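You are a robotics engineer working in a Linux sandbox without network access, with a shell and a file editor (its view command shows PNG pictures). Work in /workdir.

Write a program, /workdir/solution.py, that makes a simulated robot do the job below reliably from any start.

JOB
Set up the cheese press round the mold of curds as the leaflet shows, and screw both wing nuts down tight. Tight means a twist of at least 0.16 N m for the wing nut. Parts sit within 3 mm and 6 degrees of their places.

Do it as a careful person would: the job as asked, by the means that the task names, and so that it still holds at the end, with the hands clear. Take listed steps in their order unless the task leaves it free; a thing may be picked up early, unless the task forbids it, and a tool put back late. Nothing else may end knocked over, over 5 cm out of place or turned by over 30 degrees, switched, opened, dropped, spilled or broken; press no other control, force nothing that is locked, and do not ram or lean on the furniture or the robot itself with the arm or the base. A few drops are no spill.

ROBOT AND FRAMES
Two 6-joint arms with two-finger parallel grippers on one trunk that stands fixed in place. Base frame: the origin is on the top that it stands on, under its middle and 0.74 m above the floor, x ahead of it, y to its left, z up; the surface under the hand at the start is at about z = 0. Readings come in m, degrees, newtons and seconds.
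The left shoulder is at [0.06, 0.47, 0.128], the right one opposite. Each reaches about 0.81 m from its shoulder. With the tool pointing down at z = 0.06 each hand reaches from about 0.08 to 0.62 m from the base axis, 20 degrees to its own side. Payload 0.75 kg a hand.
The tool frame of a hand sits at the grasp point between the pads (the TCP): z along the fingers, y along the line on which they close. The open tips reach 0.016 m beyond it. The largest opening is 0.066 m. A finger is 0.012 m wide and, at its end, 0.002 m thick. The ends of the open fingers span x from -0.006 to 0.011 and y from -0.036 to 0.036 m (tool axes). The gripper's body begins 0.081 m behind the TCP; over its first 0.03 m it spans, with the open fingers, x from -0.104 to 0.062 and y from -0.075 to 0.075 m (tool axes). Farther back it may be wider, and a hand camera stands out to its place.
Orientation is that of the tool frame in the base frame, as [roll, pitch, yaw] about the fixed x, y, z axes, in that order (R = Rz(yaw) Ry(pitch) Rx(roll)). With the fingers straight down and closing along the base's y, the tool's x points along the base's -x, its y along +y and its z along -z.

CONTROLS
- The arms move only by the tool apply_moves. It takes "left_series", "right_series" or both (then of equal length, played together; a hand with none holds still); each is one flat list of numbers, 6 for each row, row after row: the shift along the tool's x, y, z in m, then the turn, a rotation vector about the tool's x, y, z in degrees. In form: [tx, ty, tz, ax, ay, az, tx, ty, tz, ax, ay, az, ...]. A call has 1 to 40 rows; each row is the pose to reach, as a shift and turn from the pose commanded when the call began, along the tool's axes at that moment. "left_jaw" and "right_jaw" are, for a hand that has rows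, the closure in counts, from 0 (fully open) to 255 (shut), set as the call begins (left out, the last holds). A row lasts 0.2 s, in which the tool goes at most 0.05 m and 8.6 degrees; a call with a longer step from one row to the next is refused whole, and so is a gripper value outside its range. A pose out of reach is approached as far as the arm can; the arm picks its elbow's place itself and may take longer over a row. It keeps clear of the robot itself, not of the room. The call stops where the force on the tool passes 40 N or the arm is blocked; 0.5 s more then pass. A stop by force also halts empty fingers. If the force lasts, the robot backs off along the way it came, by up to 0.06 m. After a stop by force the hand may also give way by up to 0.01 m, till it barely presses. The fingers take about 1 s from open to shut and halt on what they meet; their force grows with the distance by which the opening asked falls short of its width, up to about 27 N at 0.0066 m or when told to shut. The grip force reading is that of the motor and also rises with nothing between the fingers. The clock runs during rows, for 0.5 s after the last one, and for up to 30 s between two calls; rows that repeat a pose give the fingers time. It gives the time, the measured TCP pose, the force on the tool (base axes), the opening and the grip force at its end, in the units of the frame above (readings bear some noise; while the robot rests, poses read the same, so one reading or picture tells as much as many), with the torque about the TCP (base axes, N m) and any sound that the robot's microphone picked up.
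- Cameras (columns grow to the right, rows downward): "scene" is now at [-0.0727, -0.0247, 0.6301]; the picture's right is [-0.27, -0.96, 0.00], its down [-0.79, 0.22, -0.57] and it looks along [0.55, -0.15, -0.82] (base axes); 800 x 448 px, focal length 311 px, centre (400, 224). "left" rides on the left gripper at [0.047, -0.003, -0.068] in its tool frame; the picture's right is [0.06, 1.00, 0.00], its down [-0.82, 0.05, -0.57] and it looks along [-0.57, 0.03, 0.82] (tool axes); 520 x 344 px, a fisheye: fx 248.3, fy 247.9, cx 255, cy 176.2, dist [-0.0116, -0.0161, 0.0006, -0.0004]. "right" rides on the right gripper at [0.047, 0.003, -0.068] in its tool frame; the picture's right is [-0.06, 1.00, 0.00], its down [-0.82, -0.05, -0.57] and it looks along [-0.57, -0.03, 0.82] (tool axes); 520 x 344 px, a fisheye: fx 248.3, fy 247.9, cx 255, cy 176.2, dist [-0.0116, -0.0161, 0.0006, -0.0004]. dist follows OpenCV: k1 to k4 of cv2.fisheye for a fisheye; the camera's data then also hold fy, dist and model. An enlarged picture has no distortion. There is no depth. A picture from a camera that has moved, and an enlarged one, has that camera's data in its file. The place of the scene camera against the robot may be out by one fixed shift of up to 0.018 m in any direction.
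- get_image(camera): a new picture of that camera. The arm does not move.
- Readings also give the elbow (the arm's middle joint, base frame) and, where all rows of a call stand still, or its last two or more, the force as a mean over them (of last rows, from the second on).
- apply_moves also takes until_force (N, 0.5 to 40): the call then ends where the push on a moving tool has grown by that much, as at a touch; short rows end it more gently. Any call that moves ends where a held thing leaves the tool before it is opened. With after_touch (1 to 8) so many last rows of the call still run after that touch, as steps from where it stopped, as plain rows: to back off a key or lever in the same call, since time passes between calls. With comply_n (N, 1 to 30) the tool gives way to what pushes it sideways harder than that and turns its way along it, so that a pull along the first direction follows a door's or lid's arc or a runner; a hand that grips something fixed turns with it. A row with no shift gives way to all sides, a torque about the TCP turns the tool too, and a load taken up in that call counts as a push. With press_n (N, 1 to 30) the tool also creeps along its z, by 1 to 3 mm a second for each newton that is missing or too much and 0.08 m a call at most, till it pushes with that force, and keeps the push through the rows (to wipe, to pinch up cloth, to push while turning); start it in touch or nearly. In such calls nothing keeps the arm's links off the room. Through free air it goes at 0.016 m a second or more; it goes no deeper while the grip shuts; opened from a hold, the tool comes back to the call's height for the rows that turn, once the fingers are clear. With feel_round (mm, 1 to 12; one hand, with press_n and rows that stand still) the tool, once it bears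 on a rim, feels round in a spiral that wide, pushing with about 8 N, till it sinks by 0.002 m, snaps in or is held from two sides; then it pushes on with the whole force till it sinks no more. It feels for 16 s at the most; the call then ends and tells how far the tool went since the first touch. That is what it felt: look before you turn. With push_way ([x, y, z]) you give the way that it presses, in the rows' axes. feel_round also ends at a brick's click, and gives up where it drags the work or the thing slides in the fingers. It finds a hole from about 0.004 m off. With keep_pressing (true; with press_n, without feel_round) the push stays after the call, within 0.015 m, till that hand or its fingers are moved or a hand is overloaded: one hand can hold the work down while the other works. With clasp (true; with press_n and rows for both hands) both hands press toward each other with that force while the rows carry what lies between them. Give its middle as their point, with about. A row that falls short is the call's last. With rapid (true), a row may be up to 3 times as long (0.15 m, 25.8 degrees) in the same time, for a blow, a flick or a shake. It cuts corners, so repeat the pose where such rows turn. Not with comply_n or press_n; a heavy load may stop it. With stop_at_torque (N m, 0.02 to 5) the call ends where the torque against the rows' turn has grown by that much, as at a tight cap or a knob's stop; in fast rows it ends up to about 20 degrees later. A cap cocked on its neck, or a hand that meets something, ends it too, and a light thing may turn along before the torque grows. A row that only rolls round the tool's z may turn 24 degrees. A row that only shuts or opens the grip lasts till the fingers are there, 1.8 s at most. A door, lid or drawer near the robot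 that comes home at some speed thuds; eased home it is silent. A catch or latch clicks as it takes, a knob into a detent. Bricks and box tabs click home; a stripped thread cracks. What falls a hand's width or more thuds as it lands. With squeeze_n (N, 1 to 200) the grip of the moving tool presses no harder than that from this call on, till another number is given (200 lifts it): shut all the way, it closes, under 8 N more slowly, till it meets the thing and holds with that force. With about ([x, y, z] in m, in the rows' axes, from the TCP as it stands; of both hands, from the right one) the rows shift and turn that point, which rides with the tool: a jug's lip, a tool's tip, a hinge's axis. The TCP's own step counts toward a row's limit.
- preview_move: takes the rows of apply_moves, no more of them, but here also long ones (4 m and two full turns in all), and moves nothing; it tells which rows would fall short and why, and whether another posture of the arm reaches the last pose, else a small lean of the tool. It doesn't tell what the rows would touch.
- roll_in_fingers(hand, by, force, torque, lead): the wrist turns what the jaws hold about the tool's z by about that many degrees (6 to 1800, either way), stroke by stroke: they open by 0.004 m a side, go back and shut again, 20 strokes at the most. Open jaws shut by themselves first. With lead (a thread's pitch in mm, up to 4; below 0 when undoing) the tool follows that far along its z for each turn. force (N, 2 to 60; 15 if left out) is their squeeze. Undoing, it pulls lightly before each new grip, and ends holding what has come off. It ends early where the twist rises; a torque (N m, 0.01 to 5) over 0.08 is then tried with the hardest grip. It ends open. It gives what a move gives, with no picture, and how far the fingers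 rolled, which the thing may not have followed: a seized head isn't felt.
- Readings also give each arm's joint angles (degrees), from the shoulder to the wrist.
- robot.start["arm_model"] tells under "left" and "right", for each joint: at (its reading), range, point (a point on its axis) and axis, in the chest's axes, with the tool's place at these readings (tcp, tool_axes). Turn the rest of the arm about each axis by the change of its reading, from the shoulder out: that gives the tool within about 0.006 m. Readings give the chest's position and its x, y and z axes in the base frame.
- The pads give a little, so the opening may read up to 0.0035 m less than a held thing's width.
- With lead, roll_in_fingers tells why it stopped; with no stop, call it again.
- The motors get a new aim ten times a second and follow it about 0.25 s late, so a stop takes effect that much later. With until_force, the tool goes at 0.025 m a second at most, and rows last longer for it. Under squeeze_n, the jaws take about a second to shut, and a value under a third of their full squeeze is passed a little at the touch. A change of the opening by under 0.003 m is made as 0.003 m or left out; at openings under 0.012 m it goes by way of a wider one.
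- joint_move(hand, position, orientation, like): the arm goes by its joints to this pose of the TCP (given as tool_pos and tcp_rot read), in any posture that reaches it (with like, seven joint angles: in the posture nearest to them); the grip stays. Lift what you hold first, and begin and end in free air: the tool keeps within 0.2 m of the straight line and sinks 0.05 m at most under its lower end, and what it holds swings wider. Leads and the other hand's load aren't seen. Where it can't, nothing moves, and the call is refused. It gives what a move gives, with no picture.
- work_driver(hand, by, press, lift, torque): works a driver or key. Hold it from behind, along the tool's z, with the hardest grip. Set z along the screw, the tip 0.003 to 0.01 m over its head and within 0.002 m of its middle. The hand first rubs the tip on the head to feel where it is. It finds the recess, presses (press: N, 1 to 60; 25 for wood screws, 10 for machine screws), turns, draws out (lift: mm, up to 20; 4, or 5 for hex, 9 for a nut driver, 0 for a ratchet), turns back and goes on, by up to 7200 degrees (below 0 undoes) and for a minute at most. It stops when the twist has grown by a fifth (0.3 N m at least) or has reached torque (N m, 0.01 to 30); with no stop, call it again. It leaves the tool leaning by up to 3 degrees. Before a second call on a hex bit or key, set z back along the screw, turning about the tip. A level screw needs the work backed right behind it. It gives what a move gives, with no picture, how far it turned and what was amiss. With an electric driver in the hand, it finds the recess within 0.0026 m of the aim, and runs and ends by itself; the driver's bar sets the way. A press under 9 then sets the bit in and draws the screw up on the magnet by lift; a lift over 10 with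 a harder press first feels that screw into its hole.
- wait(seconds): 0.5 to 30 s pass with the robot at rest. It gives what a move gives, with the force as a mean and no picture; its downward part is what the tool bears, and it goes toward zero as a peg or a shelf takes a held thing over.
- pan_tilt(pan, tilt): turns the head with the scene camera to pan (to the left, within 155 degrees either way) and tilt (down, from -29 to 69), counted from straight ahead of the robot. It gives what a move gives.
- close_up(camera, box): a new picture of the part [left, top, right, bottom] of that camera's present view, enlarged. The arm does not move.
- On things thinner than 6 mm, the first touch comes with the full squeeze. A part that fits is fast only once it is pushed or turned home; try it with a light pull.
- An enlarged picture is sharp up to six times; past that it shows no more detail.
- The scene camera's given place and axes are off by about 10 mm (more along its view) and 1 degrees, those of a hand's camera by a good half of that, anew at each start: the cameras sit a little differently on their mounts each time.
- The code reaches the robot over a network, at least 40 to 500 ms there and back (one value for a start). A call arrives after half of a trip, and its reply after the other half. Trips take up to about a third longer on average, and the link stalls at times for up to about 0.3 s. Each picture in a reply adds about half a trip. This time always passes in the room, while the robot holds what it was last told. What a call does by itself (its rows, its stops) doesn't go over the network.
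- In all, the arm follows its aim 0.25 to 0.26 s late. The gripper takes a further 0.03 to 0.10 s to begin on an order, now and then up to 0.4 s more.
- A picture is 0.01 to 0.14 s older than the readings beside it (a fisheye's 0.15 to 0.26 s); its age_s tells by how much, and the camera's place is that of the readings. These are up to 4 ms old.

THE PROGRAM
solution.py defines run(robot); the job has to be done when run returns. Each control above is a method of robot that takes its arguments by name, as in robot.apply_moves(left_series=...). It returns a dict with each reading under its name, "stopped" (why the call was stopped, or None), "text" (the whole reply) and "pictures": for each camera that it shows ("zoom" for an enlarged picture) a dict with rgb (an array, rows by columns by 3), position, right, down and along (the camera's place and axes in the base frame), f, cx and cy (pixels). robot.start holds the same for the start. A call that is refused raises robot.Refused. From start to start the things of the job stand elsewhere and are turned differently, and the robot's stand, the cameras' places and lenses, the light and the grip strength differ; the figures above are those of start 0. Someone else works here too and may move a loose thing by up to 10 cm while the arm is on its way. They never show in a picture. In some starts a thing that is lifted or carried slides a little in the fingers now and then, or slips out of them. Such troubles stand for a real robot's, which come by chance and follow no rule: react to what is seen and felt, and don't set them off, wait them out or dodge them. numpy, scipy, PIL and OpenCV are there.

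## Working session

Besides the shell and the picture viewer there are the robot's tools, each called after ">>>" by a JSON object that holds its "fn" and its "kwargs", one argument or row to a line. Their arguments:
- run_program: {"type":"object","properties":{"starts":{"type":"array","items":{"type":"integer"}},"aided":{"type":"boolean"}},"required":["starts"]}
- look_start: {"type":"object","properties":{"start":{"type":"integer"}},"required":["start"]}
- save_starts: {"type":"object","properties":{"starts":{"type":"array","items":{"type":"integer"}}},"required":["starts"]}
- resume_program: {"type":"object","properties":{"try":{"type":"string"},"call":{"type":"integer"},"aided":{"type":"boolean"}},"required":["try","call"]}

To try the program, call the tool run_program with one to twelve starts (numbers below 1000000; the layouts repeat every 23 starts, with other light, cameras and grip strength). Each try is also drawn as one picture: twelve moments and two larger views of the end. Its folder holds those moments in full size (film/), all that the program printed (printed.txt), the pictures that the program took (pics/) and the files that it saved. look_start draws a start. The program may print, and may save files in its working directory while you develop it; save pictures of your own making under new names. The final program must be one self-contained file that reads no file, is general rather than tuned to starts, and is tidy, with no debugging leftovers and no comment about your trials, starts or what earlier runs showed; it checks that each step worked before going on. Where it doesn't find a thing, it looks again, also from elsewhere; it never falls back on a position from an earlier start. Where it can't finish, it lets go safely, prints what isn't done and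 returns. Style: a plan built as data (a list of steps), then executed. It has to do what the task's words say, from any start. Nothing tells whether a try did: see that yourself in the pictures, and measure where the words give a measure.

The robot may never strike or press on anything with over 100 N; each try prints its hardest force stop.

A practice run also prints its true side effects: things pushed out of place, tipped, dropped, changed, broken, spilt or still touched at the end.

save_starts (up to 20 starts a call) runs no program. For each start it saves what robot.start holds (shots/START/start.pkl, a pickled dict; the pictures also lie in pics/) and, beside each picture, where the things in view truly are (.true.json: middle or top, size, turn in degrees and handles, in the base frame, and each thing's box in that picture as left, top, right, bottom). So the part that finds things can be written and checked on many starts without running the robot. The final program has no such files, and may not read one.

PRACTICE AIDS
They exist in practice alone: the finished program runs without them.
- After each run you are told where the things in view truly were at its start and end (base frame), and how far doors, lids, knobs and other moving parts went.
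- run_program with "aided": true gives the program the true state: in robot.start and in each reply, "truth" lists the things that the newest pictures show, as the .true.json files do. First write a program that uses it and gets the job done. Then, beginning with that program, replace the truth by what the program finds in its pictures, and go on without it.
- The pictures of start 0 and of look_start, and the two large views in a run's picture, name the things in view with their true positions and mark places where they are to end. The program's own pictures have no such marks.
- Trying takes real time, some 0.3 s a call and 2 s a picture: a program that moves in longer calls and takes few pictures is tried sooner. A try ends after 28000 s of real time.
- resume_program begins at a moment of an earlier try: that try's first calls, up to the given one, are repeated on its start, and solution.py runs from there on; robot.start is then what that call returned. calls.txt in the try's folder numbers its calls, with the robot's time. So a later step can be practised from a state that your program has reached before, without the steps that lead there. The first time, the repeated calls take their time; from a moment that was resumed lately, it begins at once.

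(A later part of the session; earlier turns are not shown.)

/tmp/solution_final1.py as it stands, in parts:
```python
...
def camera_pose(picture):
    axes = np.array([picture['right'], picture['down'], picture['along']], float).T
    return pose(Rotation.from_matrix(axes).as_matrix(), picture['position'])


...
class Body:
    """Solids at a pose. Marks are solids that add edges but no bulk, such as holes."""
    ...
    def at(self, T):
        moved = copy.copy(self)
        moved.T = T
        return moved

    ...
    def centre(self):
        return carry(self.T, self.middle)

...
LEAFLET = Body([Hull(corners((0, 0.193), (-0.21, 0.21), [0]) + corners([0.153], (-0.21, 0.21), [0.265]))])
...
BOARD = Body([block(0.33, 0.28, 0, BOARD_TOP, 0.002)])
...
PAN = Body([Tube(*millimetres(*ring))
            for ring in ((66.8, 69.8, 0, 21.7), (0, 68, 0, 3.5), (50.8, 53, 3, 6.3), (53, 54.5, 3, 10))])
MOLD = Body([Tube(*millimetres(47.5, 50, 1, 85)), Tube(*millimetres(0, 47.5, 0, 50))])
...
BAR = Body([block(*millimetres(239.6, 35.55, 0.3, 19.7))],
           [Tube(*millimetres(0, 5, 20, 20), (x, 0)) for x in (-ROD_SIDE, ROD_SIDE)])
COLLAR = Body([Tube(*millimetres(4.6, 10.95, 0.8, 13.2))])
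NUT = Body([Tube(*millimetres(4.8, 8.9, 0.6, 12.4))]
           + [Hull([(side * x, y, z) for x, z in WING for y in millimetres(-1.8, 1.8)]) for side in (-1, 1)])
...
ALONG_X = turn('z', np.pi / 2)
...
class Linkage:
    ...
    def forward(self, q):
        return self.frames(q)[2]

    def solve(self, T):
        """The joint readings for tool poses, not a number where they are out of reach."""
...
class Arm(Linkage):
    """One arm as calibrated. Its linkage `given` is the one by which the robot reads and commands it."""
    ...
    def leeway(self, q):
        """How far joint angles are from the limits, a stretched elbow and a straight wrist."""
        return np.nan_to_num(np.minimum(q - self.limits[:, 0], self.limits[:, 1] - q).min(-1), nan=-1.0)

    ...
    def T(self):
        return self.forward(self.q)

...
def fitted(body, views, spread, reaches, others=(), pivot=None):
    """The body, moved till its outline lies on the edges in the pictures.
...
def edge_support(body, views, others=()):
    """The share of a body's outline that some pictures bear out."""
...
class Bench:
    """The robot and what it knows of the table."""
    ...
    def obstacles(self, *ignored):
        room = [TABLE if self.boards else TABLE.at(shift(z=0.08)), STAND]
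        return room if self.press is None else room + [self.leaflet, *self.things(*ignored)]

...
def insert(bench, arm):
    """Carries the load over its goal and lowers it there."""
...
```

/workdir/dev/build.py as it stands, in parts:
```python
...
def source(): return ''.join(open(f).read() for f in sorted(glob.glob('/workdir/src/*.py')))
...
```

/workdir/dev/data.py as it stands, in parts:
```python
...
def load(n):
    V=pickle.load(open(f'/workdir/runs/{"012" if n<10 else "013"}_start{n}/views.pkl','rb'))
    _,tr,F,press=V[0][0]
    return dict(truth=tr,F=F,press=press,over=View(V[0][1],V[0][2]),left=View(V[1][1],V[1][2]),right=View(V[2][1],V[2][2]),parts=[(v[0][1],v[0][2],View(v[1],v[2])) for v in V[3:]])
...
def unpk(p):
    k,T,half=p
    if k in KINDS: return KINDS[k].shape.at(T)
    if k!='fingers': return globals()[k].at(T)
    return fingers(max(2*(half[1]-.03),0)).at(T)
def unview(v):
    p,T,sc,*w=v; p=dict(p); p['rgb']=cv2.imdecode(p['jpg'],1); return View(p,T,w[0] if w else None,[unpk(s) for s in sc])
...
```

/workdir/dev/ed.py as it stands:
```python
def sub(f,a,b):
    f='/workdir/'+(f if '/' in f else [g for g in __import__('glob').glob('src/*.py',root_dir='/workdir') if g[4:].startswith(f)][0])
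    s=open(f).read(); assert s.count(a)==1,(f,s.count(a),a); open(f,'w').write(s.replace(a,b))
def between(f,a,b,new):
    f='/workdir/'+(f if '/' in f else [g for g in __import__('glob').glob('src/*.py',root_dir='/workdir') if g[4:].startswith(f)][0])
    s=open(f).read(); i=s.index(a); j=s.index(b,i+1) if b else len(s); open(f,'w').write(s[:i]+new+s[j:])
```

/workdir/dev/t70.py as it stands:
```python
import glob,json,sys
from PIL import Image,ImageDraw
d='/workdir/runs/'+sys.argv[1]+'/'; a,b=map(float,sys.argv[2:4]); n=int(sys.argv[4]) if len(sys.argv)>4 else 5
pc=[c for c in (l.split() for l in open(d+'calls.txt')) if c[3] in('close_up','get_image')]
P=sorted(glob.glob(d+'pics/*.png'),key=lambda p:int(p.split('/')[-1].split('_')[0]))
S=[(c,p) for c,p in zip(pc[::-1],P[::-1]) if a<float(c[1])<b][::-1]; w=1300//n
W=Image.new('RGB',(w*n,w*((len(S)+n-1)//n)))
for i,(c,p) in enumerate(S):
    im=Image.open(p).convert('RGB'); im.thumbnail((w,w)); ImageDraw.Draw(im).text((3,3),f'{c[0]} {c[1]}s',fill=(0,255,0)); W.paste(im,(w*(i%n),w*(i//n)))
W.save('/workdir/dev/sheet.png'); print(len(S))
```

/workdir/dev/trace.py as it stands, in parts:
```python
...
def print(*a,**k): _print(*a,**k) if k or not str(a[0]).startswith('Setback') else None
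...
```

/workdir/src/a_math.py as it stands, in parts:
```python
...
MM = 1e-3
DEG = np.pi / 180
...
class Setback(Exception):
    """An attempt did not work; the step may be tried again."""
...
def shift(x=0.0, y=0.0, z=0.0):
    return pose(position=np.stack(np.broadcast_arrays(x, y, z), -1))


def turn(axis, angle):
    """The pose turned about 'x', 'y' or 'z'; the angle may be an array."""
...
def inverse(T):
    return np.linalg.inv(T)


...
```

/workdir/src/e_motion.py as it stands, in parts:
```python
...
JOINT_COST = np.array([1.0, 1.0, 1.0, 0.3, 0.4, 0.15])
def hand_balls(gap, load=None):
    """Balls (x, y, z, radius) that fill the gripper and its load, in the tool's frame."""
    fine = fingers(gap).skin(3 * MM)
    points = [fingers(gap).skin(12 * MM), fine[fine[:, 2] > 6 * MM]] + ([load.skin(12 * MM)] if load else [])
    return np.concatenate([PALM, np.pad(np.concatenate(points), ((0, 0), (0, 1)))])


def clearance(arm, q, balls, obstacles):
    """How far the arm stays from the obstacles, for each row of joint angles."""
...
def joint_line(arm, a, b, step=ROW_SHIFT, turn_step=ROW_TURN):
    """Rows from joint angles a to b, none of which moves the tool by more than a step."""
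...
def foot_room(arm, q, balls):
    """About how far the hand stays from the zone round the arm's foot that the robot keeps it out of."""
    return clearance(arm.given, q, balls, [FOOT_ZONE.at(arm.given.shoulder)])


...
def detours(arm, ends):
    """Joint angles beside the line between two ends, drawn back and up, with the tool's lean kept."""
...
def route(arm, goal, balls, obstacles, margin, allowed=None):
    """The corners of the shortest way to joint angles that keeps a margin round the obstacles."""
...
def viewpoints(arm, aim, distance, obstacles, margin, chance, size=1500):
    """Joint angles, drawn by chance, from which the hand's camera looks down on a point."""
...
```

View /workdir/dev/sheet.png

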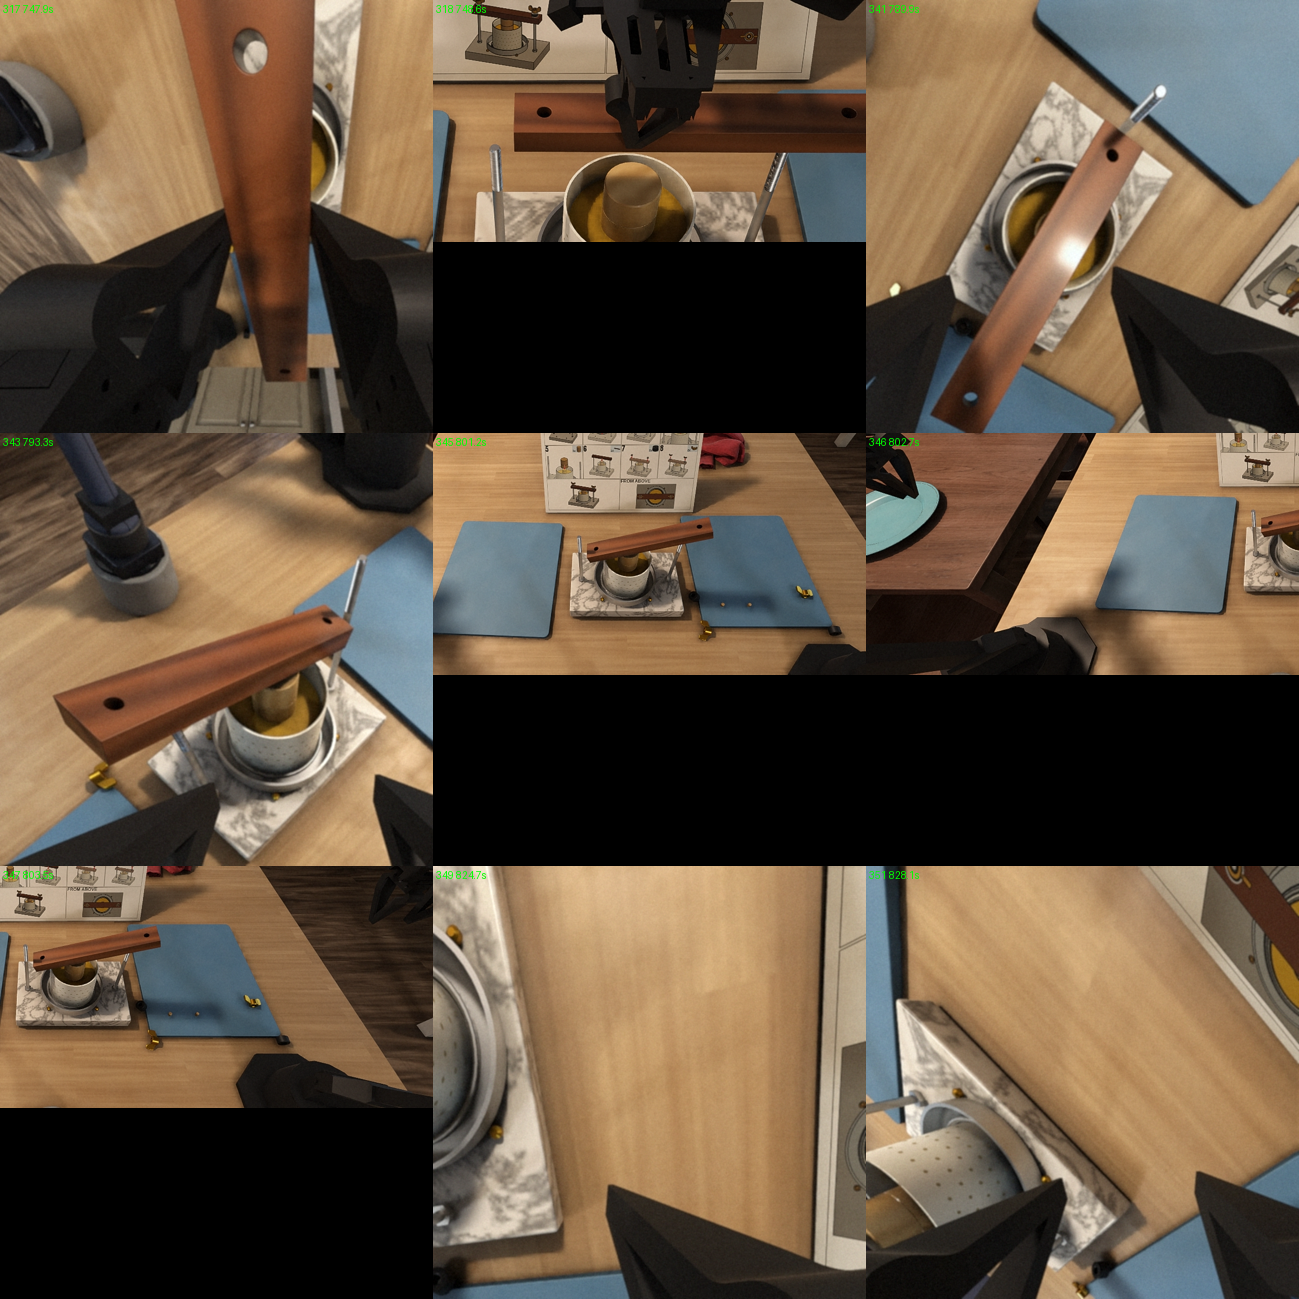

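```bash
cd /workdir
ls dev | tr '\n' ' '; grep -l "views.pkl" dev/*.py | tail -5; cat > dev/t71.py <<'E'
import sys,json,pickle,glob,time
sys.path.insert(0,'/workdir/dev'); import build
exec(build.source())
np.set_printoptions(precision=1,suppress=True,linewidth=170)
class R: start=pickle.load(open(sorted(glob.glob('/workdir/shots/*/start.pkl'))[0],'rb'))
b=Bench(R); arm=b.arms[1]
cam=camera_pose(json.load(open('/workdir/runs/041_start391014/pics/434_zoom.json')))
q=arm.solve(cam@inverse(arm.mount)); print(q/DEG,arm.forward(q)[:3,3],arm.leeway(q)/DEG)
Arm.q=property(lambda s:s._q); arm._q=q
b.press=shift(.305,-.05); b.leaflet=LEAFLET.at(b.press@shift(.24)); b.boards=[BOARD.at(shift(.308,.249)),BOARD.at(shift(.355,-.355))]
b.mounted=dict(a=PAN.at(b.press@shift(z=.033)),m=MOLD.at(b.press@shift(z=.037)),b=BAR.at(b.press@shift(z=.149)@ALONG_X),c=COLLAR.at(b.press@shift(0,.1,.169)),d=COLLAR.at(b.press@shift(0,-.1,.169)))
home=arm.solve(shift(0.27,-0.56,0.3)@turn('y',np.pi)); balls=hand_balls(.03); obs=b.obstacles()
print([round(float(clearance(arm,q,balls,[o])/MM)) for o in obs],foot_room(arm,q,balls))
rng=np.random.default_rng(0); bad=0
for k in range(40):
    arm.offsets=rng.normal(0,2*DEG,6)*(k>0)
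    r=clearance(arm,q,balls,obs)
    if r<.015: continue
    try: w=route(arm,home,balls,obs,.025); print(k,round(r/MM),len(w),end='; ')
    except Setback: print(k,round(r/MM),'FAIL',end='; ')
E
python3 dev/t71.py
```

```text
_src.py aid.py build.py data.py e1.py e10.py e11.py e12.py e13.py e2.py e3.py e4.py e5.py e6.py e7.py e8.py e9.py ed.py explib.py geo.py last.py lib.py m21.png mont.py off.py rec.py servo.py servo2.py servo3.py servo4.py sheet.png sm.py t10.py t11.py t12.py t13.py t14.py t15.py t16.py t17.py t18.py t19.py t20.py t21.py t22.py t23.py t24.py t25.py t26.py t27.py t28.py t29.py t3.py t30.py t31.py t32.py t33.py t33b.py t34.py t35.py t36.py t37.py t38.py t39.py t4.py t40.py t41.py t42.py t43.py t44.py t45.py t46.py t47.py t48.py t49.py t5.py t50.py t51.py t52.py t53.py t54.py t55.py t56.py t57.py t58.py t59.py t6.py t60.py t61.py t62.py t63.py t64.py t7.py t70.py t8.py t9.py trace.py dev/t12.py
dev/t13.py
dev/t23.py
dev/t50.py
dev/trace.py
[ 74.6  53.3  32.2   6.2 111.1 -97.6] [0.2 0.  0.1] 8.150310260681659
[72, 60, 282, 41, 81, 197, 74, 57, 27, 34, 73] 0.18668725811080072
0 27 3; 1 30 3; 3 38 3; 4 38 3; 6 21 3; 7 42 2; 8 39 2; 10 19 3; 11 36 3; 12 35 3; 13 23 2; 15 18 FAIL; 16 24 2; 17 19 3; 19 41 2; 20 35 3; 22 37 3; 24 30 2; 25 18 3; 26 22 3; 27 19 3; 28 36 2; 29 39 3; 30 23 3; 32 41 2; 34 36 3; 35 26 2; 36 38 2; 37 21 3; 
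```

```bash
cd /workdir; cat > /tmp/d.py <<'E'
exec(open('/workdir/dev/t71.py').read().split('rng=')[0])
rng=np.random.default_rng(0)
for k in range(16): arm.offsets=rng.normal(0,2*DEG,6)*(k>0)
room=lambda q:np.minimum(clearance(arm,q,balls,obs),foot_room(arm,q,balls))
print([round(float(clearance(arm,q,balls,[o])/MM)) for o in obs])
v=detours(arm,np.array([q,home])); v=v[room(v)>.03]; print(len(v))
for x in v[np.argsort(np.linalg.norm((v-q)*JOINT_COST,axis=1))[:14]]:
    L=joint_line(arm,q,x,12*MM,6*DEG); print((x-q)/DEG,room(L)[:12]/MM)
E
python3 /tmp/d.py
```

```text
[ 74.6  53.3  32.2   6.2 111.1 -97.6] [0.2 0.  0.1] 8.150310260681659
[72, 60, 282, 41, 81, 197, 74, 57, 27, 34, 73] 0.18668725811080072
[46, 71, 275, 32, 75, 196, 56, 37, 18, 37, 74]
93
[  0.  -15.    0.    0.   10.9   0. ] [18.7 19.3 19.9 20.6 21.3 22.1 26.1 37.2 48.2 46.8 44.  41.1]
[-18.  -28.    0.    0.   10.9   0. ] [12.3  6.5  0.8 -4.8 -0.9  9.4 13.3 12.  12.7 14.  15.3 15.4]
[-18.  -28.   15.    0.   10.9   0. ] [11.9  5.7 -0.4 -6.3 -9.4 -0.8  7.7  5.7  4.9  6.   4.8  7.8]
[  0.  -45.    0.    0.   10.9   0. ] [18.5 18.8 19.2 19.6 20.2 20.9 33.  45.1 51.7 48.8 45.9 43. ]
[  0.  -45.   15.    0.   10.9   0. ] [18.7 19.4 20.  20.8 21.6 22.5 30.5 42.  47.1 44.  40.8 37.7]
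[-18.  -45.    0.    0.   10.9   0. ] [14.2 10.3  6.4  2.7  3.8 15.1 24.1 24.2 26.7 29.5 32.8 34.4]
[-18.  -45.   15.    0.   10.9   0. ] [13.8  9.5  5.4  1.4  1.6 12.4 23.1 22.  22.9 24.7 26.9 29.9]
[  0. -45.  35.   0.  10.   0.] [19.2 20.4 21.6 22.8 24.2 25.6 27.1 30.3 39.9 36.4 33.1 29.9]
[-18. -45.  35.   0.  10.   0.] [13.4  8.8  4.3 -0.  -4.1  3.8 12.8 18.  17.  16.9 20.2 21. ]
[-48.9 -38.2  18.5  -3.1  10.9  37.2] [  8.9  -0.3  -9.3 -18.1 -20.4 -13.9 -12.8 -10.7  -8.2  -6.8  -6.9  -8.8]
[-48.9 -45.2  18.5  -3.1  10.9  37.2] [  9.5   0.9  -7.5 -15.8 -15.6  -8.2  -6.6  -9.1  -9.7  -9.1  -6.3  -7. ]
[-48.9 -38.2  33.5  -3.1  -3.6  37.2] [  8.2  -1.6 -11.2 -20.5 -27.4 -22.3 -18.2 -16.3 -14.9 -12.   -9.7  -9.3]
[-48.9 -45.2  33.5  -3.1   3.4  37.2] [  9.   -0.1  -8.9 -17.6 -21.3 -15.  -15.4 -13.9  -9.   -8.9  -5.   -9.2]
[-48.9 -53.2  18.5  -3.1  10.9  37.2] [ 10.1   2.2  -5.5 -13.1 -11.2  -3.   -5.9  -9.4  -9.1  -8.2  -9.6  -8.8]
```

```bash
cd /workdir/dev; rm -rf /tmp/src_bak9; cp -r ../src /tmp/src_bak9; cat > /tmp/e.py <<'E'
from ed import sub
sub('e_','''def route(arm, goal, balls, obstacles, margin, allowed=None):
    """The corners of the shortest way to joint angles that keeps a margin round the obstacles."""
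''','''def route(arm, goal, balls, obstacles, margin, widening, allowed):
    """The corners of the shortest way to joint angles that keeps a margin round the obstacles, if there is one.

    Where an end has less room than that, the room has to widen with each step away from it.
    """
''')
sub('e_',"np.minimum(needed[i] + 2 * MM * gone, needed[j] + 2 * MM * (len(q) - gone)))","np.minimum(needed[i] + widening * gone, needed[j] + widening * (len(q) - gone)))")
sub('e_',"""            return stops[way[1:]]
    raise Setback(f'the {arm.side} arm finds no free way')
""","""            return list(stops[way[1:]])
    return None
""")
sub('h_',"""        balls = hand_balls(arm.gap, arm.load)
        for corner in route(arm, goal, balls, self.obstacles(), margin, allowed):
""",'''        """Takes an arm to joint angles by a free way; by a narrower one if there is none with the margin."""
        balls, obstacles = hand_balls(arm.gap, arm.load), self.obstacles()
        ways = (route(arm, goal, balls, obstacles, *demands, allowed)
                for demands in ((margin, 2 * MM), (0.7 * margin, 0.4 * MM), (7 * MM, 0.2 * MM)))
        way = next(filter(None, ways), None)
        if not way:
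            raise Setback(f'the {arm.side} arm finds no free way')
        for corner in way:
''')
E
PYTHONPATH=. python3 /tmp/e.py; cat > t72.py <<'E'
import sys,json,pickle,glob,time,collections,multiprocessing
sys.path.insert(0,'/workdir/dev'); import build
exec(build.source())
cv2.setNumThreads(1)
np.set_printoptions(precision=1,suppress=True,linewidth=170)
class R: start=pickle.load(open(sorted(glob.glob('/workdir/shots/*/start.pkl'))[0],'rb'))
b=Bench(R); Arm.q=property(lambda s:s._q)
def job(k):
    rng=np.random.default_rng(k); cy=rng.choice([-.05,0,.05]); arm=b.arms[rng.integers(2)]; arm.offsets=rng.normal(0,2*DEG,6)
    b.press=shift(.305,cy); b.leaflet=LEAFLET.at(b.press@shift(.24)); b.boards=[BOARD.at(shift(.33,.3+cy)),BOARD.at(shift(.355,cy-.305))]
    b.mounted=dict(a=PAN.at(b.press@shift(z=.033)),m=MOLD.at(b.press@shift(z=.037)),b=BAR.at(b.press@shift(z=.149)@ALONG_X),c=COLLAR.at(b.press@shift(0,.1,.169)),d=COLLAR.at(b.press@shift(0,-.1,.169)),n=NUT.at(b.press@shift(0,-.1,.191)))
    home=arm.solve(shift(0.27,0.56*arm.outward,0.3)@turn('y',np.pi)); balls=hand_balls(rng.uniform(0,.06)); obs=b.obstacles()
    aim=np.array([rng.uniform(.1,.55),cy+rng.uniform(-.2,.2),.01]) if k%3 else np.array([rng.uniform(.1,.55),arm.outward*rng.uniform(.1,.55),.01])
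    Q=viewpoints(arm,aim,.175,obs,.025,rng)
    if not len(Q): return []
    out=[]
    for q in Q[np.argsort(clearance(arm,Q,balls,obs))[:3]]:
        arm._q=q+rng.normal(0,.4*DEG,6); t=time.process_time()
        for n,d in enumerate(((.025,2*MM),(.0175,.4*MM),(7*MM,.2*MM),None)):
            if d is None or route(arm,home,balls,obs,*d,None): break
        out.append((n,k,arm.side,arm._q/DEG,clearance(arm,arm._q,balls,obs)/MM,time.process_time()-t))
    return out
if __name__=='__main__':
    with multiprocessing.Pool(8) as p: A=sum(p.map(job,range(700)),[])
    print(collections.Counter(a[0] for a in A)); [print(a) for a in A if a[0]>=2]; print(max(a[-1] for a in A))
E
nproc; time OMP_NUM_THREADS=1 python3 t72.py
```

```text
2
Counter({0: 1905, 1: 37, 2: 2})
(2, 26, 'left', array([-77.7,  44.9,  50.4,  41.6,  84.2,  74.2]), np.float64(26.87853519550417), 3.217242723)
(2, 472, 'right', array([ 82.3,  49.6,  50.7, -43.7,  77.7, -83.8]), np.float64(25.203012382027428), 2.8895398140000026)
3.217242723
real	3m48.074s
user	7m15.660s
sys	0m9.318s
```

```bash
cd /workdir/dev; cat t50.py | head -40; ls -la ../runs/039_start100/views.pkl
```

```text
# slide hypotheses in check_load, on recorded views
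from data import *
import glob
def measure(body,views,others,tool):
    play=np.array(kind_of(body).play); out=[]
    for s in (0,7,14,21,28):
        D=shift(z=-s*MM); out.append(best_fit(body.at(D@body.T),views,play,others,D@tool))
        if out[0][0]>.72: break
    return out
for f in sorted(glob.glob('/workdir/runs/03[13]_*/views.pkl'))[int(sys.argv[1])::2]:
    for r in pickle.load(open(f,'rb')):
        if r['tag']!='held' or r['body'][0] not in('pan','mold','pusher','follower'): continue
        body=unpk(r['body']); views=[unview(v) for v in r['views']]; others=[unpk(o) for o in r['others']]
        o=measure(body,views,others,r['tool'])
        if len(o)==1: continue
        t=truth_near(r,r['body'][0],body.centre); k=int(np.argmax([x[0] for x in o]))
        print(f[14:25],r['call'],r['body'][0],np.round([x[0] for x in o],2),'dz',[round((x[1].centre-body.centre)[2]/MM) for x in o],'true',t and round((carry(r['F'],t['centre'])-body.centre)[2]/MM,1),t and t['tilt'],'<<<' if o[k][0]>o[0][0]+.03 else '',flush=True)
-rw-r--r-- 1 agent agent 9479909 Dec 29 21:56 ../runs/039_start100/views.pkl
```

```bash
cd /workdir/dev; cat data.py | head -30; cat > t73.py <<'E'
from data import *
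import glob,collections
HOLES=Body(BAR.marks)
S=collections.defaultdict(list)
for f in sorted(glob.glob('/workdir/runs/03[4-9]_*/views.pkl')):
    for r in pickle.load(open(f,'rb')):
        if r['body'][0]!='bar': continue
        body=unpk(r['body']); views=[unview(v) for v in r['views']]; others=[unpk(o) for o in r['others']]
        body=body.at(r['result']) if 'result' in r else fitted(body,views,[2,2,1,3,3,3],(3,2,1),others)
        s=edge_support(body,views,others)
        if s<.5: continue
        tag=r['tag']+('_on' if r['tag']=='seen' and body.centre[2]>.1 else '')
        row=[s,*[edge_support(HOLES.at(body.T),[v],others) for v in (views*2)[:2]]]
        for d in (8,35):
            b=fitted(body.at(body.T@shift(d*MM)),views,[2,2,1,3,3,3],(3,2,1),others)
            row+=[edge_support(b,views,others),max(edge_support(HOLES.at(b.T),[v],others) for v in views)]
        S[tag].append((row,f.split('/')[3],r['call']))
for k,v in S.items():
    A=np.array([x[0] for x in v]); best=A[:,1:3].max(1)
    print(k,len(A),'true holes (best view) pcts',np.percentile(best,[0,2,10,50]).round(2),'| shifted 8: all',np.percentile(A[:,3],[50,100]).round(2),'holes',np.percentile(A[:,4],[50,90,100]).round(2),'| 35: all',np.percentile(A[:,5],[50,100]).round(2),'holes',np.percentile(A[:,6],[50,90,100]).round(2))
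    for i in np.argsort(best)[:4]: print('    ',v[i][1:],A[i].round(2))
E
time python3 t73.py
```

```text
from lib import *
def load(n):
    V=pickle.load(open(f'/workdir/runs/{"012" if n<10 else "013"}_start{n}/views.pkl','rb'))
    _,tr,F,press=V[0][0]
    return dict(truth=tr,F=F,press=press,over=View(V[0][1],V[0][2]),left=View(V[1][1],V[1][2]),right=View(V[2][1],V[2][2]),parts=[(v[0][1],v[0][2],View(v[1],v[2])) for v in V[3:]])
def u8(v): return np.clip(v.rgb,0,255).astype(np.uint8)
B={'pan':PAN,'mold':MOLD,'follower':FOLLOWER,'pusher':PUSHER,'bar':BAR,'collar':COLLAR,'nut':NUT}
def tkind(t): return [k for k in B if k in t['name']][0]
def true_body(t,F,sg=1):
    b=B[tkind(t)]
    R=turn('z',t['yaw']*DEG)@turn('x',sg*t['tilt']*DEG)
    return b.at(F@pose(position=t['centre'])@R@pose(position=-b.middle))
def unpk(p):
    k,T,half=p
    if k in KINDS: return KINDS[k].shape.at(T)
    if k!='fingers': return globals()[k].at(T)
    return fingers(max(2*(half[1]-.03),0)).at(T)
def unview(v):
    p,T,sc,*w=v; p=dict(p); p['rgb']=cv2.imdecode(p['jpg'],1); return View(p,T,w[0] if w else None,[unpk(s) for s in sc])
def records(run): return pickle.load(open(f'/workdir/runs/{run}/views.pkl','rb'))
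def truth_near(r,name,centre):
    c=[t for t in r['truth'] or [] if name in t['name']]
    return min(c,key=lambda t:np.linalg.norm(carry(r['F'],t['centre'])-centre)) if c else None
seen 76 true holes (best view) pcts [0.68 0.7  0.72 0.8 ] | shifted 8: all [0.66 0.91] holes [0.25 0.32 0.79] | 35: all [0.58 0.77] holes [0.07 0.2  0.26]
     ('035_start25', 211) [0.73 0.58 0.68 0.55 0.27 0.49 0.07]
     ('034_start19', 243) [0.81 0.7  0.61 0.66 0.19 0.58 0.03]
     ('038_start80', 242) [0.85 0.67 0.7  0.67 0.22 0.61 0.05]
     ('034_start10', 260) [0.81 0.63 0.71 0.66 0.4  0.59 0.11]
unmoved 198 true holes (best view) pcts [0.   0.23 0.46 0.85] | shifted 8: all [0.76 0.99] holes [0.25 0.86 0.92] | 35: all [0.6  0.99] holes [0.05 0.18 0.4 ]
     ('034_start3', 226) [0.97 0.   0.   0.98 0.   0.97 0.  ]
     ('034_start19', 249) [0.99 0.   0.   0.98 0.   0.99 0.  ]
     ('038_start87', 222) [0.99 0.   0.   0.99 0.   0.84 0.  ]
     ('038_start88', 305) [0.99 0.   0.   0.99 0.   0.89 0.02]
held 193 true holes (best view) pcts [0.   0.34 0.72 0.84] | shifted 8: all [0.69 0.83] holes [0.24 0.39 0.63] | 35: all [0.61 0.82] holes [0.2  0.34 0.68]
     ('037_start59', 297) [0.91 0.   0.   0.62 0.   0.53 0.29]
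     ('035_start29', 2250) [0.52 0.   0.16 0.41 0.03 0.31 0.02]
     ('036_start32', 323) [0.81 0.   0.24 0.69 0.   0.62 0.05]
     ('035_start29', 2250) [0.57 0.   0.3  0.62 0.   0.44 0.12]
seen_on 95 true holes (best view) pcts [0.32 0.51 0.57 0.66] | shifted 8: all [0.72 0.88] holes [0.24 0.36 0.56] | 35: all [0.6 0.8] holes [0.08 0.16 0.29]
     ('037_start62', 390) [0.87 0.08 0.32 0.8  0.31 0.69 0.13]
     ('038_start80', 287) [0.84 0.51 0.49 0.76 0.33 0.61 0.01]
     ('038_start76', 337) [0.86 0.43 0.51 0.75 0.33 0.6  0.13]
     ('035_start29', 1670) [0.81 0.54 0.48 0.68 0.27 0.59 0.13]
real	1m44.937s
user	1m43.066s
sys	0m0.535s
```

```bash
cd /workdir && ls src dev && wc -l src/* && cat src/i_handle.py
```

```text
dev:
_src.py
aid.py
build.py
data.py
e1.py
e10.py
e11.py
e12.py
e13.py
e2.py
e3.py
e4.py
e5.py
e6.py
e7.py
e8.py
e9.py
ed.py
explib.py
geo.py
last.py
lib.py
m21.png
mont.py
off.py
rec.py
servo.py
servo2.py
servo3.py
servo4.py
sheet.png
sm.py
t10.py
t11.py
t12.py
t13.py
t14.py
t15.py
t16.py
t17.py
t18.py
t19.py
t20.py
t21.py
t22.py
t23.py
t24.py
t25.py
t26.py
t27.py
t28.py
t29.py
t3.py
t30.py
t31.py
t32.py
t33.py
t33b.py
t34.py
t35.py
t36.py
t37.py
t38.py
t39.py
t4.py
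t40.py
t41.py
t42.py
t43.py
t44.py
t45.py
t46.py
t47.py
t48.py
t49.py
t5.py
t50.py
t51.py
t52.py
t53.py
t54.py
t55.py
t56.py
t57.py
t58.py
t59.py
t6.py
t60.py
t61.py
t62.py
t63.py
t64.py
t7.py
t70.py
t71.py
t72.py
t73.py
t8.py
t9.py
trace.py

src:
a_math.py
b_view.py
c_shape.py
c_things.py
c_zkinds.py
d_arm.py
e_motion.py
f_fit.py
f_search.py
g_calibrate.py
h_bench.py
i_handle.py
k_plan.py
   87 src/a_math.py
  101 src/b_view.py
  155 src/c_shape.py
   54 src/c_things.py
  113 src/c_zkinds.py
  186 src/d_arm.py
  175 src/e_motion.py
   77 src/f_fit.py
   94 src/f_search.py
  117 src/g_calibrate.py
  238 src/h_bench.py
  269 src/i_handle.py
  245 src/k_plan.py
 1911 total


# ---------------------------------------------------------------- choosing grips

STEEPEST = 65 * DEG
FINGER_TIPS = np.array([[0, 0, TIP]])

# A place has: the poses in which a part may rest there, the rise above them from which it comes down, the
# height of the mouth of its guide, how much higher or lower it may come to rest, and whether it screws on.
Place = collections.namedtuple('Place', 'poses rise mouth give threaded', defaults=(0.025, 0.0, 0.0, False))
Move = collections.namedtuple('Move', 'cost arm grip body goal place')


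def approaches(tools, rise, shares):
    """Tool poses on the two ways to some: along the fingers with an empty hand, from a rise above with a load."""
    shares = np.array(shares)
    empty, laden = tools @ shift(z=-shares * STANDOFF)[:, None], shift(z=shares * rise)[:, None] @ tools
    return np.concatenate([tools[None], empty, laden])


def strain(arm, tools, rise):
    """The cost of tool poses: it grows with the lean and near the arm's limits. An empty hand keeps some to spare."""
    spare = 0.0 if arm.load else 5 * DEG
    leeway = arm.leeway(arm.solve(approaches(tools, rise, [1]))).min(0)
    lean = np.arccos(np.clip(-tools[..., 2, 2], -1, 1))
    cost = (lean / (40 * DEG)) ** 2 + np.maximum(1 - leeway / (20 * DEG), 0) ** 2
    return np.where((leeway > 1.5 * DEG + spare) & (lean < STEEPEST - spare), cost, np.inf)


def toppling(poses):
    """The cost of letting a part go while it is tilted."""
    return 4 * poses[:, 2, 2] ** 2 * (1 - poses[:, 2, 2] ** 2)


def alike(tools, other, angle=10 * DEG):
    """Which tool poses come to the same place from nearly the same side as another."""
    return ((np.linalg.norm(tools[:, :3, 3] - other[:3, 3], axis=1) < 0.012)
            & ((tools[:, :3, :3] * other[:3, :3]).sum((1, 2)) > 1 + 2 * np.cos(angle)))


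def crowding(bench, arm, grip, body, tools, rise):
    """The cost of having the open hand near other things than a body, at tool poses and on the ways to them."""
    under = floors(bench.boards)
    obstacles = [thing for thing in bench.obstacles(body) if thing not in under]
    balls = hand_balls(grip.opening)
    balls[:, 3] += 7 * MM * (balls[:, 3] > 0) - 2 * MM * bool(arm.load)
    q = arm.solve(approaches(tools, rise, [0.15, 0.45, 1]))
    below, beside = clearance(arm, q[0], balls, under) + grip.sink, clearance(arm, q, balls, obstacles).min(0)
    foot = foot_room(arm, q[0], balls)
    cost = np.exp(-below / (1.5 * MM)) + 4 * np.exp(-beside / (4 * MM)) + 0.5 * np.exp(-foot / (10 * MM))
    return np.where((below > 0.8 * MM) & (beside > 1.5 * MM) & (foot > -20 * MM), cost, np.inf)


def add_crowding(bench, arm, grip, body, poses, rise, strains):
    """The whole cost of a grip on a part in each of some poses; infinite in those that cannot be the best."""
    costs, order = np.full(len(poses), np.inf), np.argsort(strains)[:np.isfinite(strains).sum()]
    for batch in (order[first:first + 30] for first in range(0, len(order), 30)):
        if strains[batch[0]] + 0.2 > costs.min():
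            break
        costs[batch] = strains[batch] + crowding(bench, arm, grip, body, poses[batch] @ grip.T, rise)
    return costs


def best_move(bench, grips, body, place):
    """The arm and the grip that best take a part to one of the poses of a place, or None."""
    if not len(place.poses):
        return None
    ends = [(body.T @ np.array(kind_of(body).symmetries), STANDOFF), (np.array(place.poses), place.rise)]
    options, best = [], Move(np.inf, *[None] * 5)
    for grip, arm in itertools.product(grips, bench.arms):
        if all((poses[:, 2] @ grip.T[:, 2]).min() < -np.cos(STEEPEST) for poses, _ in ends):
            a, b = (strain(arm, poses @ grip.T, rise) for poses, rise in ends)
            a = a + 1.5 * sum(alike(ends[0][0] @ grip.T, failed) for failed in bench.failed_grips)
            b = b + toppling(ends[1][0])
            options.append((grip.cost + a.min() + b.min(), arm, grip, a, b))
    for least, arm, grip, a, b in sorted(options, key=lambda option: option[0]):
        if least + 0.4 >= best.cost:
            break
        a = add_crowding(bench, arm, grip, body, *ends[0], a)
        if grip.cost + a.min() + b.min() + 0.2 >= best.cost:
            continue
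        b = add_crowding(bench, arm, grip, body, shift(z=grip.hover) @ ends[1][0], place.rise, b)
        starts, stops = (np.nan_to_num(arm.solve(poses @ grip.T)) for poses, _ in ends)
        total = (grip.cost + a[:, None] + b + 0.1 * np.linalg.norm(starts[:, None] - stops, axis=-1)
                 + 0.03 * np.linalg.norm(starts - arm.q, axis=-1)[:, None])
        i, j = np.unravel_index(total.argmin(), total.shape)
        if total[i, j] < best.cost and admitted(arm, ends[0][0][i] @ grip.T, grip.opening):
            best = Move(total[i, j], arm, grip, body.at(ends[0][0][i]), ends[1][0][j], place)
    return best if best.arm else None


# ---------------------------------------------------------------- taking and putting

def holds(arm, grip):
    """Whether the shut fingers stand as far apart as a grip has them; their pads give a little."""
    return abs(arm.gap - grip.width + 1.5 * MM) < 4.5 * MM


def check_load(bench, arm):
    """Measures how the load sits in the fingers, where it may have slid down."""
    if not holds(arm, arm.move.grip):
        raise Setback('the part has slipped')
    tool, others, body = arm.T, bench.things(), arm.carried()[0]
    views = [arm.look(surroundings(body, 0.015))]
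    if body.half.max() > 0.1:
        views.append(bench.look(surroundings(body, 0.015), [fingers(arm.gap).at(tool), HAND.at(tool)]))
    support, seen = 0.35, None
    for slid in shift(z=-millimetres(0, 7, 14, 21, 28)):
        merit, found = best_fit(body.at(slid @ body.T), views, np.array(kind_of(body).play), others, slid @ tool)
        if merit > support:
            support, seen = merit + 0.04, found
        if support > 0.72:
            break
    if not seen:
        raise Setback('the part is not seen in the fingers')
    arm.load = seen.at(inverse(tool) @ seen.T)


def check_unmoved(bench, arm, body, guess):
    """Makes sure that a part still lies where it was measured."""
    view, others = arm.look(surroundings(body, 0.01)), bench.things(guess)
    seen = fitted(body, [view], [2, 2, 1, 3, 3, 3], (3, 2, 1), others)
    if edge_support(seen, [view], others) < 0.35 or np.linalg.norm(seen.centre - body.centre) > 3 * MM:
        raise Setback('the part has been moved')


def steady(arm):
    """A test that tool poses keep the mold, if that is the load, within a small tilt of how it is now."""
    up = arm.T[2, :3]
    return (lambda tools: tools[..., 2, :3] @ up > np.cos(14 * DEG)) if arm.load.solids is MOLD.solids else None


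def lift(bench, arm):
    """Raises the load till it is free of whatever guides it."""
    load, around = arm.carried()[0], np.concatenate([thing.skin(0.01) for thing in bench.things()])
    free = (rise for rise in np.arange(STANDOFF, 0.16, 0.01) if load.distance(around - rise * UP).min() > 7 * MM)
    rise_by(arm, next(free, STANDOFF), 6 * MM)


def take(bench, move, guess):
    """Grips a part that has been measured and lifts it."""
    arm, grip, body = move.arm, move.grip, move.body
    tool = body.T @ grip.T
    bench.park(but=arm)
    arm.set_gap(grip.opening)
    bench.travel(arm, arm.solve(tool @ shift(z=-STANDOFF)))
    for back, tolerance in ((STANDOFF, 2 * MM), (0, 1.2 * MM)):
        align(arm, tool @ shift(z=-back), FINGER_TIPS, tolerance)
        check_unmoved(bench, arm, body, guess)
    if grip.sink:
        slide(arm, shift(z=-grip.sink / 2) @ tool, free=False)
    arm.set_gap(0)
    if not holds(arm, grip):
        slide(arm, shift(z=2 * MM) @ arm.T, free=False)
        arm.set_gap(grip.opening)
        slide(arm, arm.T @ shift(z=-STANDOFF))
        raise Setback('the fingers missed the part')
    bench.forget(guess)
    arm.load, arm.move = body.at(inverse(arm.T) @ body.T), move
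    lift(bench, arm)
    check_load(bench, arm)
    if np.linalg.norm(arm.load.centre - carry(inverse(grip.T), body.middle)) > 9 * MM:
        raise Setback('the part has slid in the fingers')


def press_on(arm, start, way, goal):
    """Moves up or down (way is 1 or -1) over a tool pose till the tool is at the height goal or is held back.

    The load is steered back to its line where the joints' friction leads it aside. The wrist keeps
    pace with the height reached, so that it does not swing the load outward when the arm is held back.
    """
    target, aside = shift(z=arm.T[2, 3] - start[2, 3]) @ start, np.zeros(2)
    while way * (goal - arm.T[2, 3]) > 0.5 * MM:
        lag, push = way * (target[2, 3] - arm.T[2, 3]), -way * arm.force[2]
        if lag > 9 * MM or (lag > 4 * MM and push > 8) or (lag > 1.5 * MM and push > 17):
            return False
        target = shift(z=way * np.clip(way * (goal - arm.T[2, 3]), 1.5 * MM, (2 if push > 8 else 3) * MM)) @ target
        leading, pacing = arm.solve(shift(*aside, np.array([0, -way * lag])) @ target)
        stopped = arm.send(np.array([[*leading[:3], *pacing[3:]]] * 2), free=False)
        if stopped:
            raise Setback(f'the {arm.side} arm was stopped: {stopped}')
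        aside = np.clip(aside + 0.4 * ((start - arm.T) @ arm.load.T)[:2, 3], -1.5 * MM, 1.5 * MM)
    return True


def lower(arm, start, level):
    """Lowers the load till it rests on something or is at a level. Returns how far above that it is."""
    press_on(arm, start, -1, arm.T[2, 3] - arm.carried()[0].T[2, 3] + level)
    return arm.carried()[0].T[2, 3] - level


def held_fast(arm):
    """Tries the load with a light pull."""
    return not press_on(arm, arm.T, 1, arm.T[2, 3] + 7 * MM) or arm.force[2] < -14


def start_thread(arm):
    """Turns the nut in the fingers onto its rod. Returns whether the thread has taken it."""
    before = arm.q
    arm.roll(np.pi, 12 * DEG, stop_at_torque=0.15)
    if held_fast(arm):
        return True
    rise_by(arm, 7 * MM)
    arm.roll(before[5] - arm.q[5])
    return False


def let_go(bench, arm):
    """Opens the fingers, notes where the part was left and draws the hand back."""
    arm.send(arm.q[None], free=False)
    bench.loose[name_of(arm.load)].insert(0, arm.carried()[0])
    arm.set_gap(arm.gap + arm.move.grip.opening - arm.move.grip.width + 1.5 * MM)
    arm.load = None
    slide(arm, arm.T @ shift(z=-STANDOFF))


def goal_for(bench, arm):
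    """The pose of its place that suits the load best as it now sits in the fingers; a change costs extra."""
    move, poses = arm.move, np.array(arm.move.place.poses)
    grip = move.grip._replace(T=inverse(arm.load.T))
    costs = strain(arm, poses @ grip.T, move.place.rise) + toppling(poses)
    costs += np.minimum(5 * np.abs(poses - move.goal).max((1, 2)), 1)
    costs = add_crowding(bench, arm, grip, None, shift(z=grip.hover) @ poses, move.place.rise, costs)
    if not np.isfinite(costs.min()):
        raise Setback('the part sits too crookedly in the fingers')
    return poses[costs.argmin()]


def insert(bench, arm):
    """Carries the load over its goal and lowers it there."""
    place, hover, goal = arm.move.place, arm.move.grip.hover, None

    def tool(height):
        return shift(z=height) @ goal @ inverse(arm.load.T)

    for attempt in range(7):
        if goal is None:
            goal = goal_for(bench, arm)
            arm.move = arm.move._replace(goal=goal)
            bench.travel(arm, arm.solve(tool(place.rise)), 0.012, steady(arm))
        align(arm, tool(place.rise), arm.load.leads, 2.5 * MM)
        check_load(bench, arm)
        if not np.allclose(goal_for(bench, arm), goal):
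            goal = None
            continue
        start = shift(*bench.chance.normal(0, 0.25 * MM * attempt, 2)) @ tool(place.mouth + hover + 4 * MM)
        align(arm, start, arm.load.leads, 0.8 * MM)
        left = lower(arm, start, goal[2, 3] + hover - place.give) - 2 * place.give
        if left < max(place.mouth / 2, 4 * MM) and (not place.threaded or start_thread(arm)):
            return
    raise Setback('the part does not go into its place')


def put_back(bench, arm):
    """Sets the load down where it was taken from, unless it has fallen or a thread holds it."""
    move, body = arm.move, arm.carried()[0]
    origin = move.body.T @ move.grip.T
    arm.set_gap(0)
    if not arm.grips:
        bench.loose[name_of(body)].insert(0, body.at(move.goal))
        arm.load = None
        return
    if not (move.place.threaded and np.linalg.norm((body.T - move.goal)[:3, 3]) < 0.01 and held_fast(arm)):
        if not alike(shift(z=origin[2, 3] - arm.T[2, 3])[None] @ arm.T, origin, 3 * DEG)[0]:
            lift(bench, arm)
            above = arm.solve(np.array([raised(arm, origin, share * STANDOFF) for share in (1.75, 1)]))
            bench.travel(arm, above[int(arm.leeway(above[0]) < 3 * DEG)], 0.012, steady(arm))
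        press_on(arm, arm.T, -1, origin[2, 3] - MM)
    let_go(bench, arm)
```

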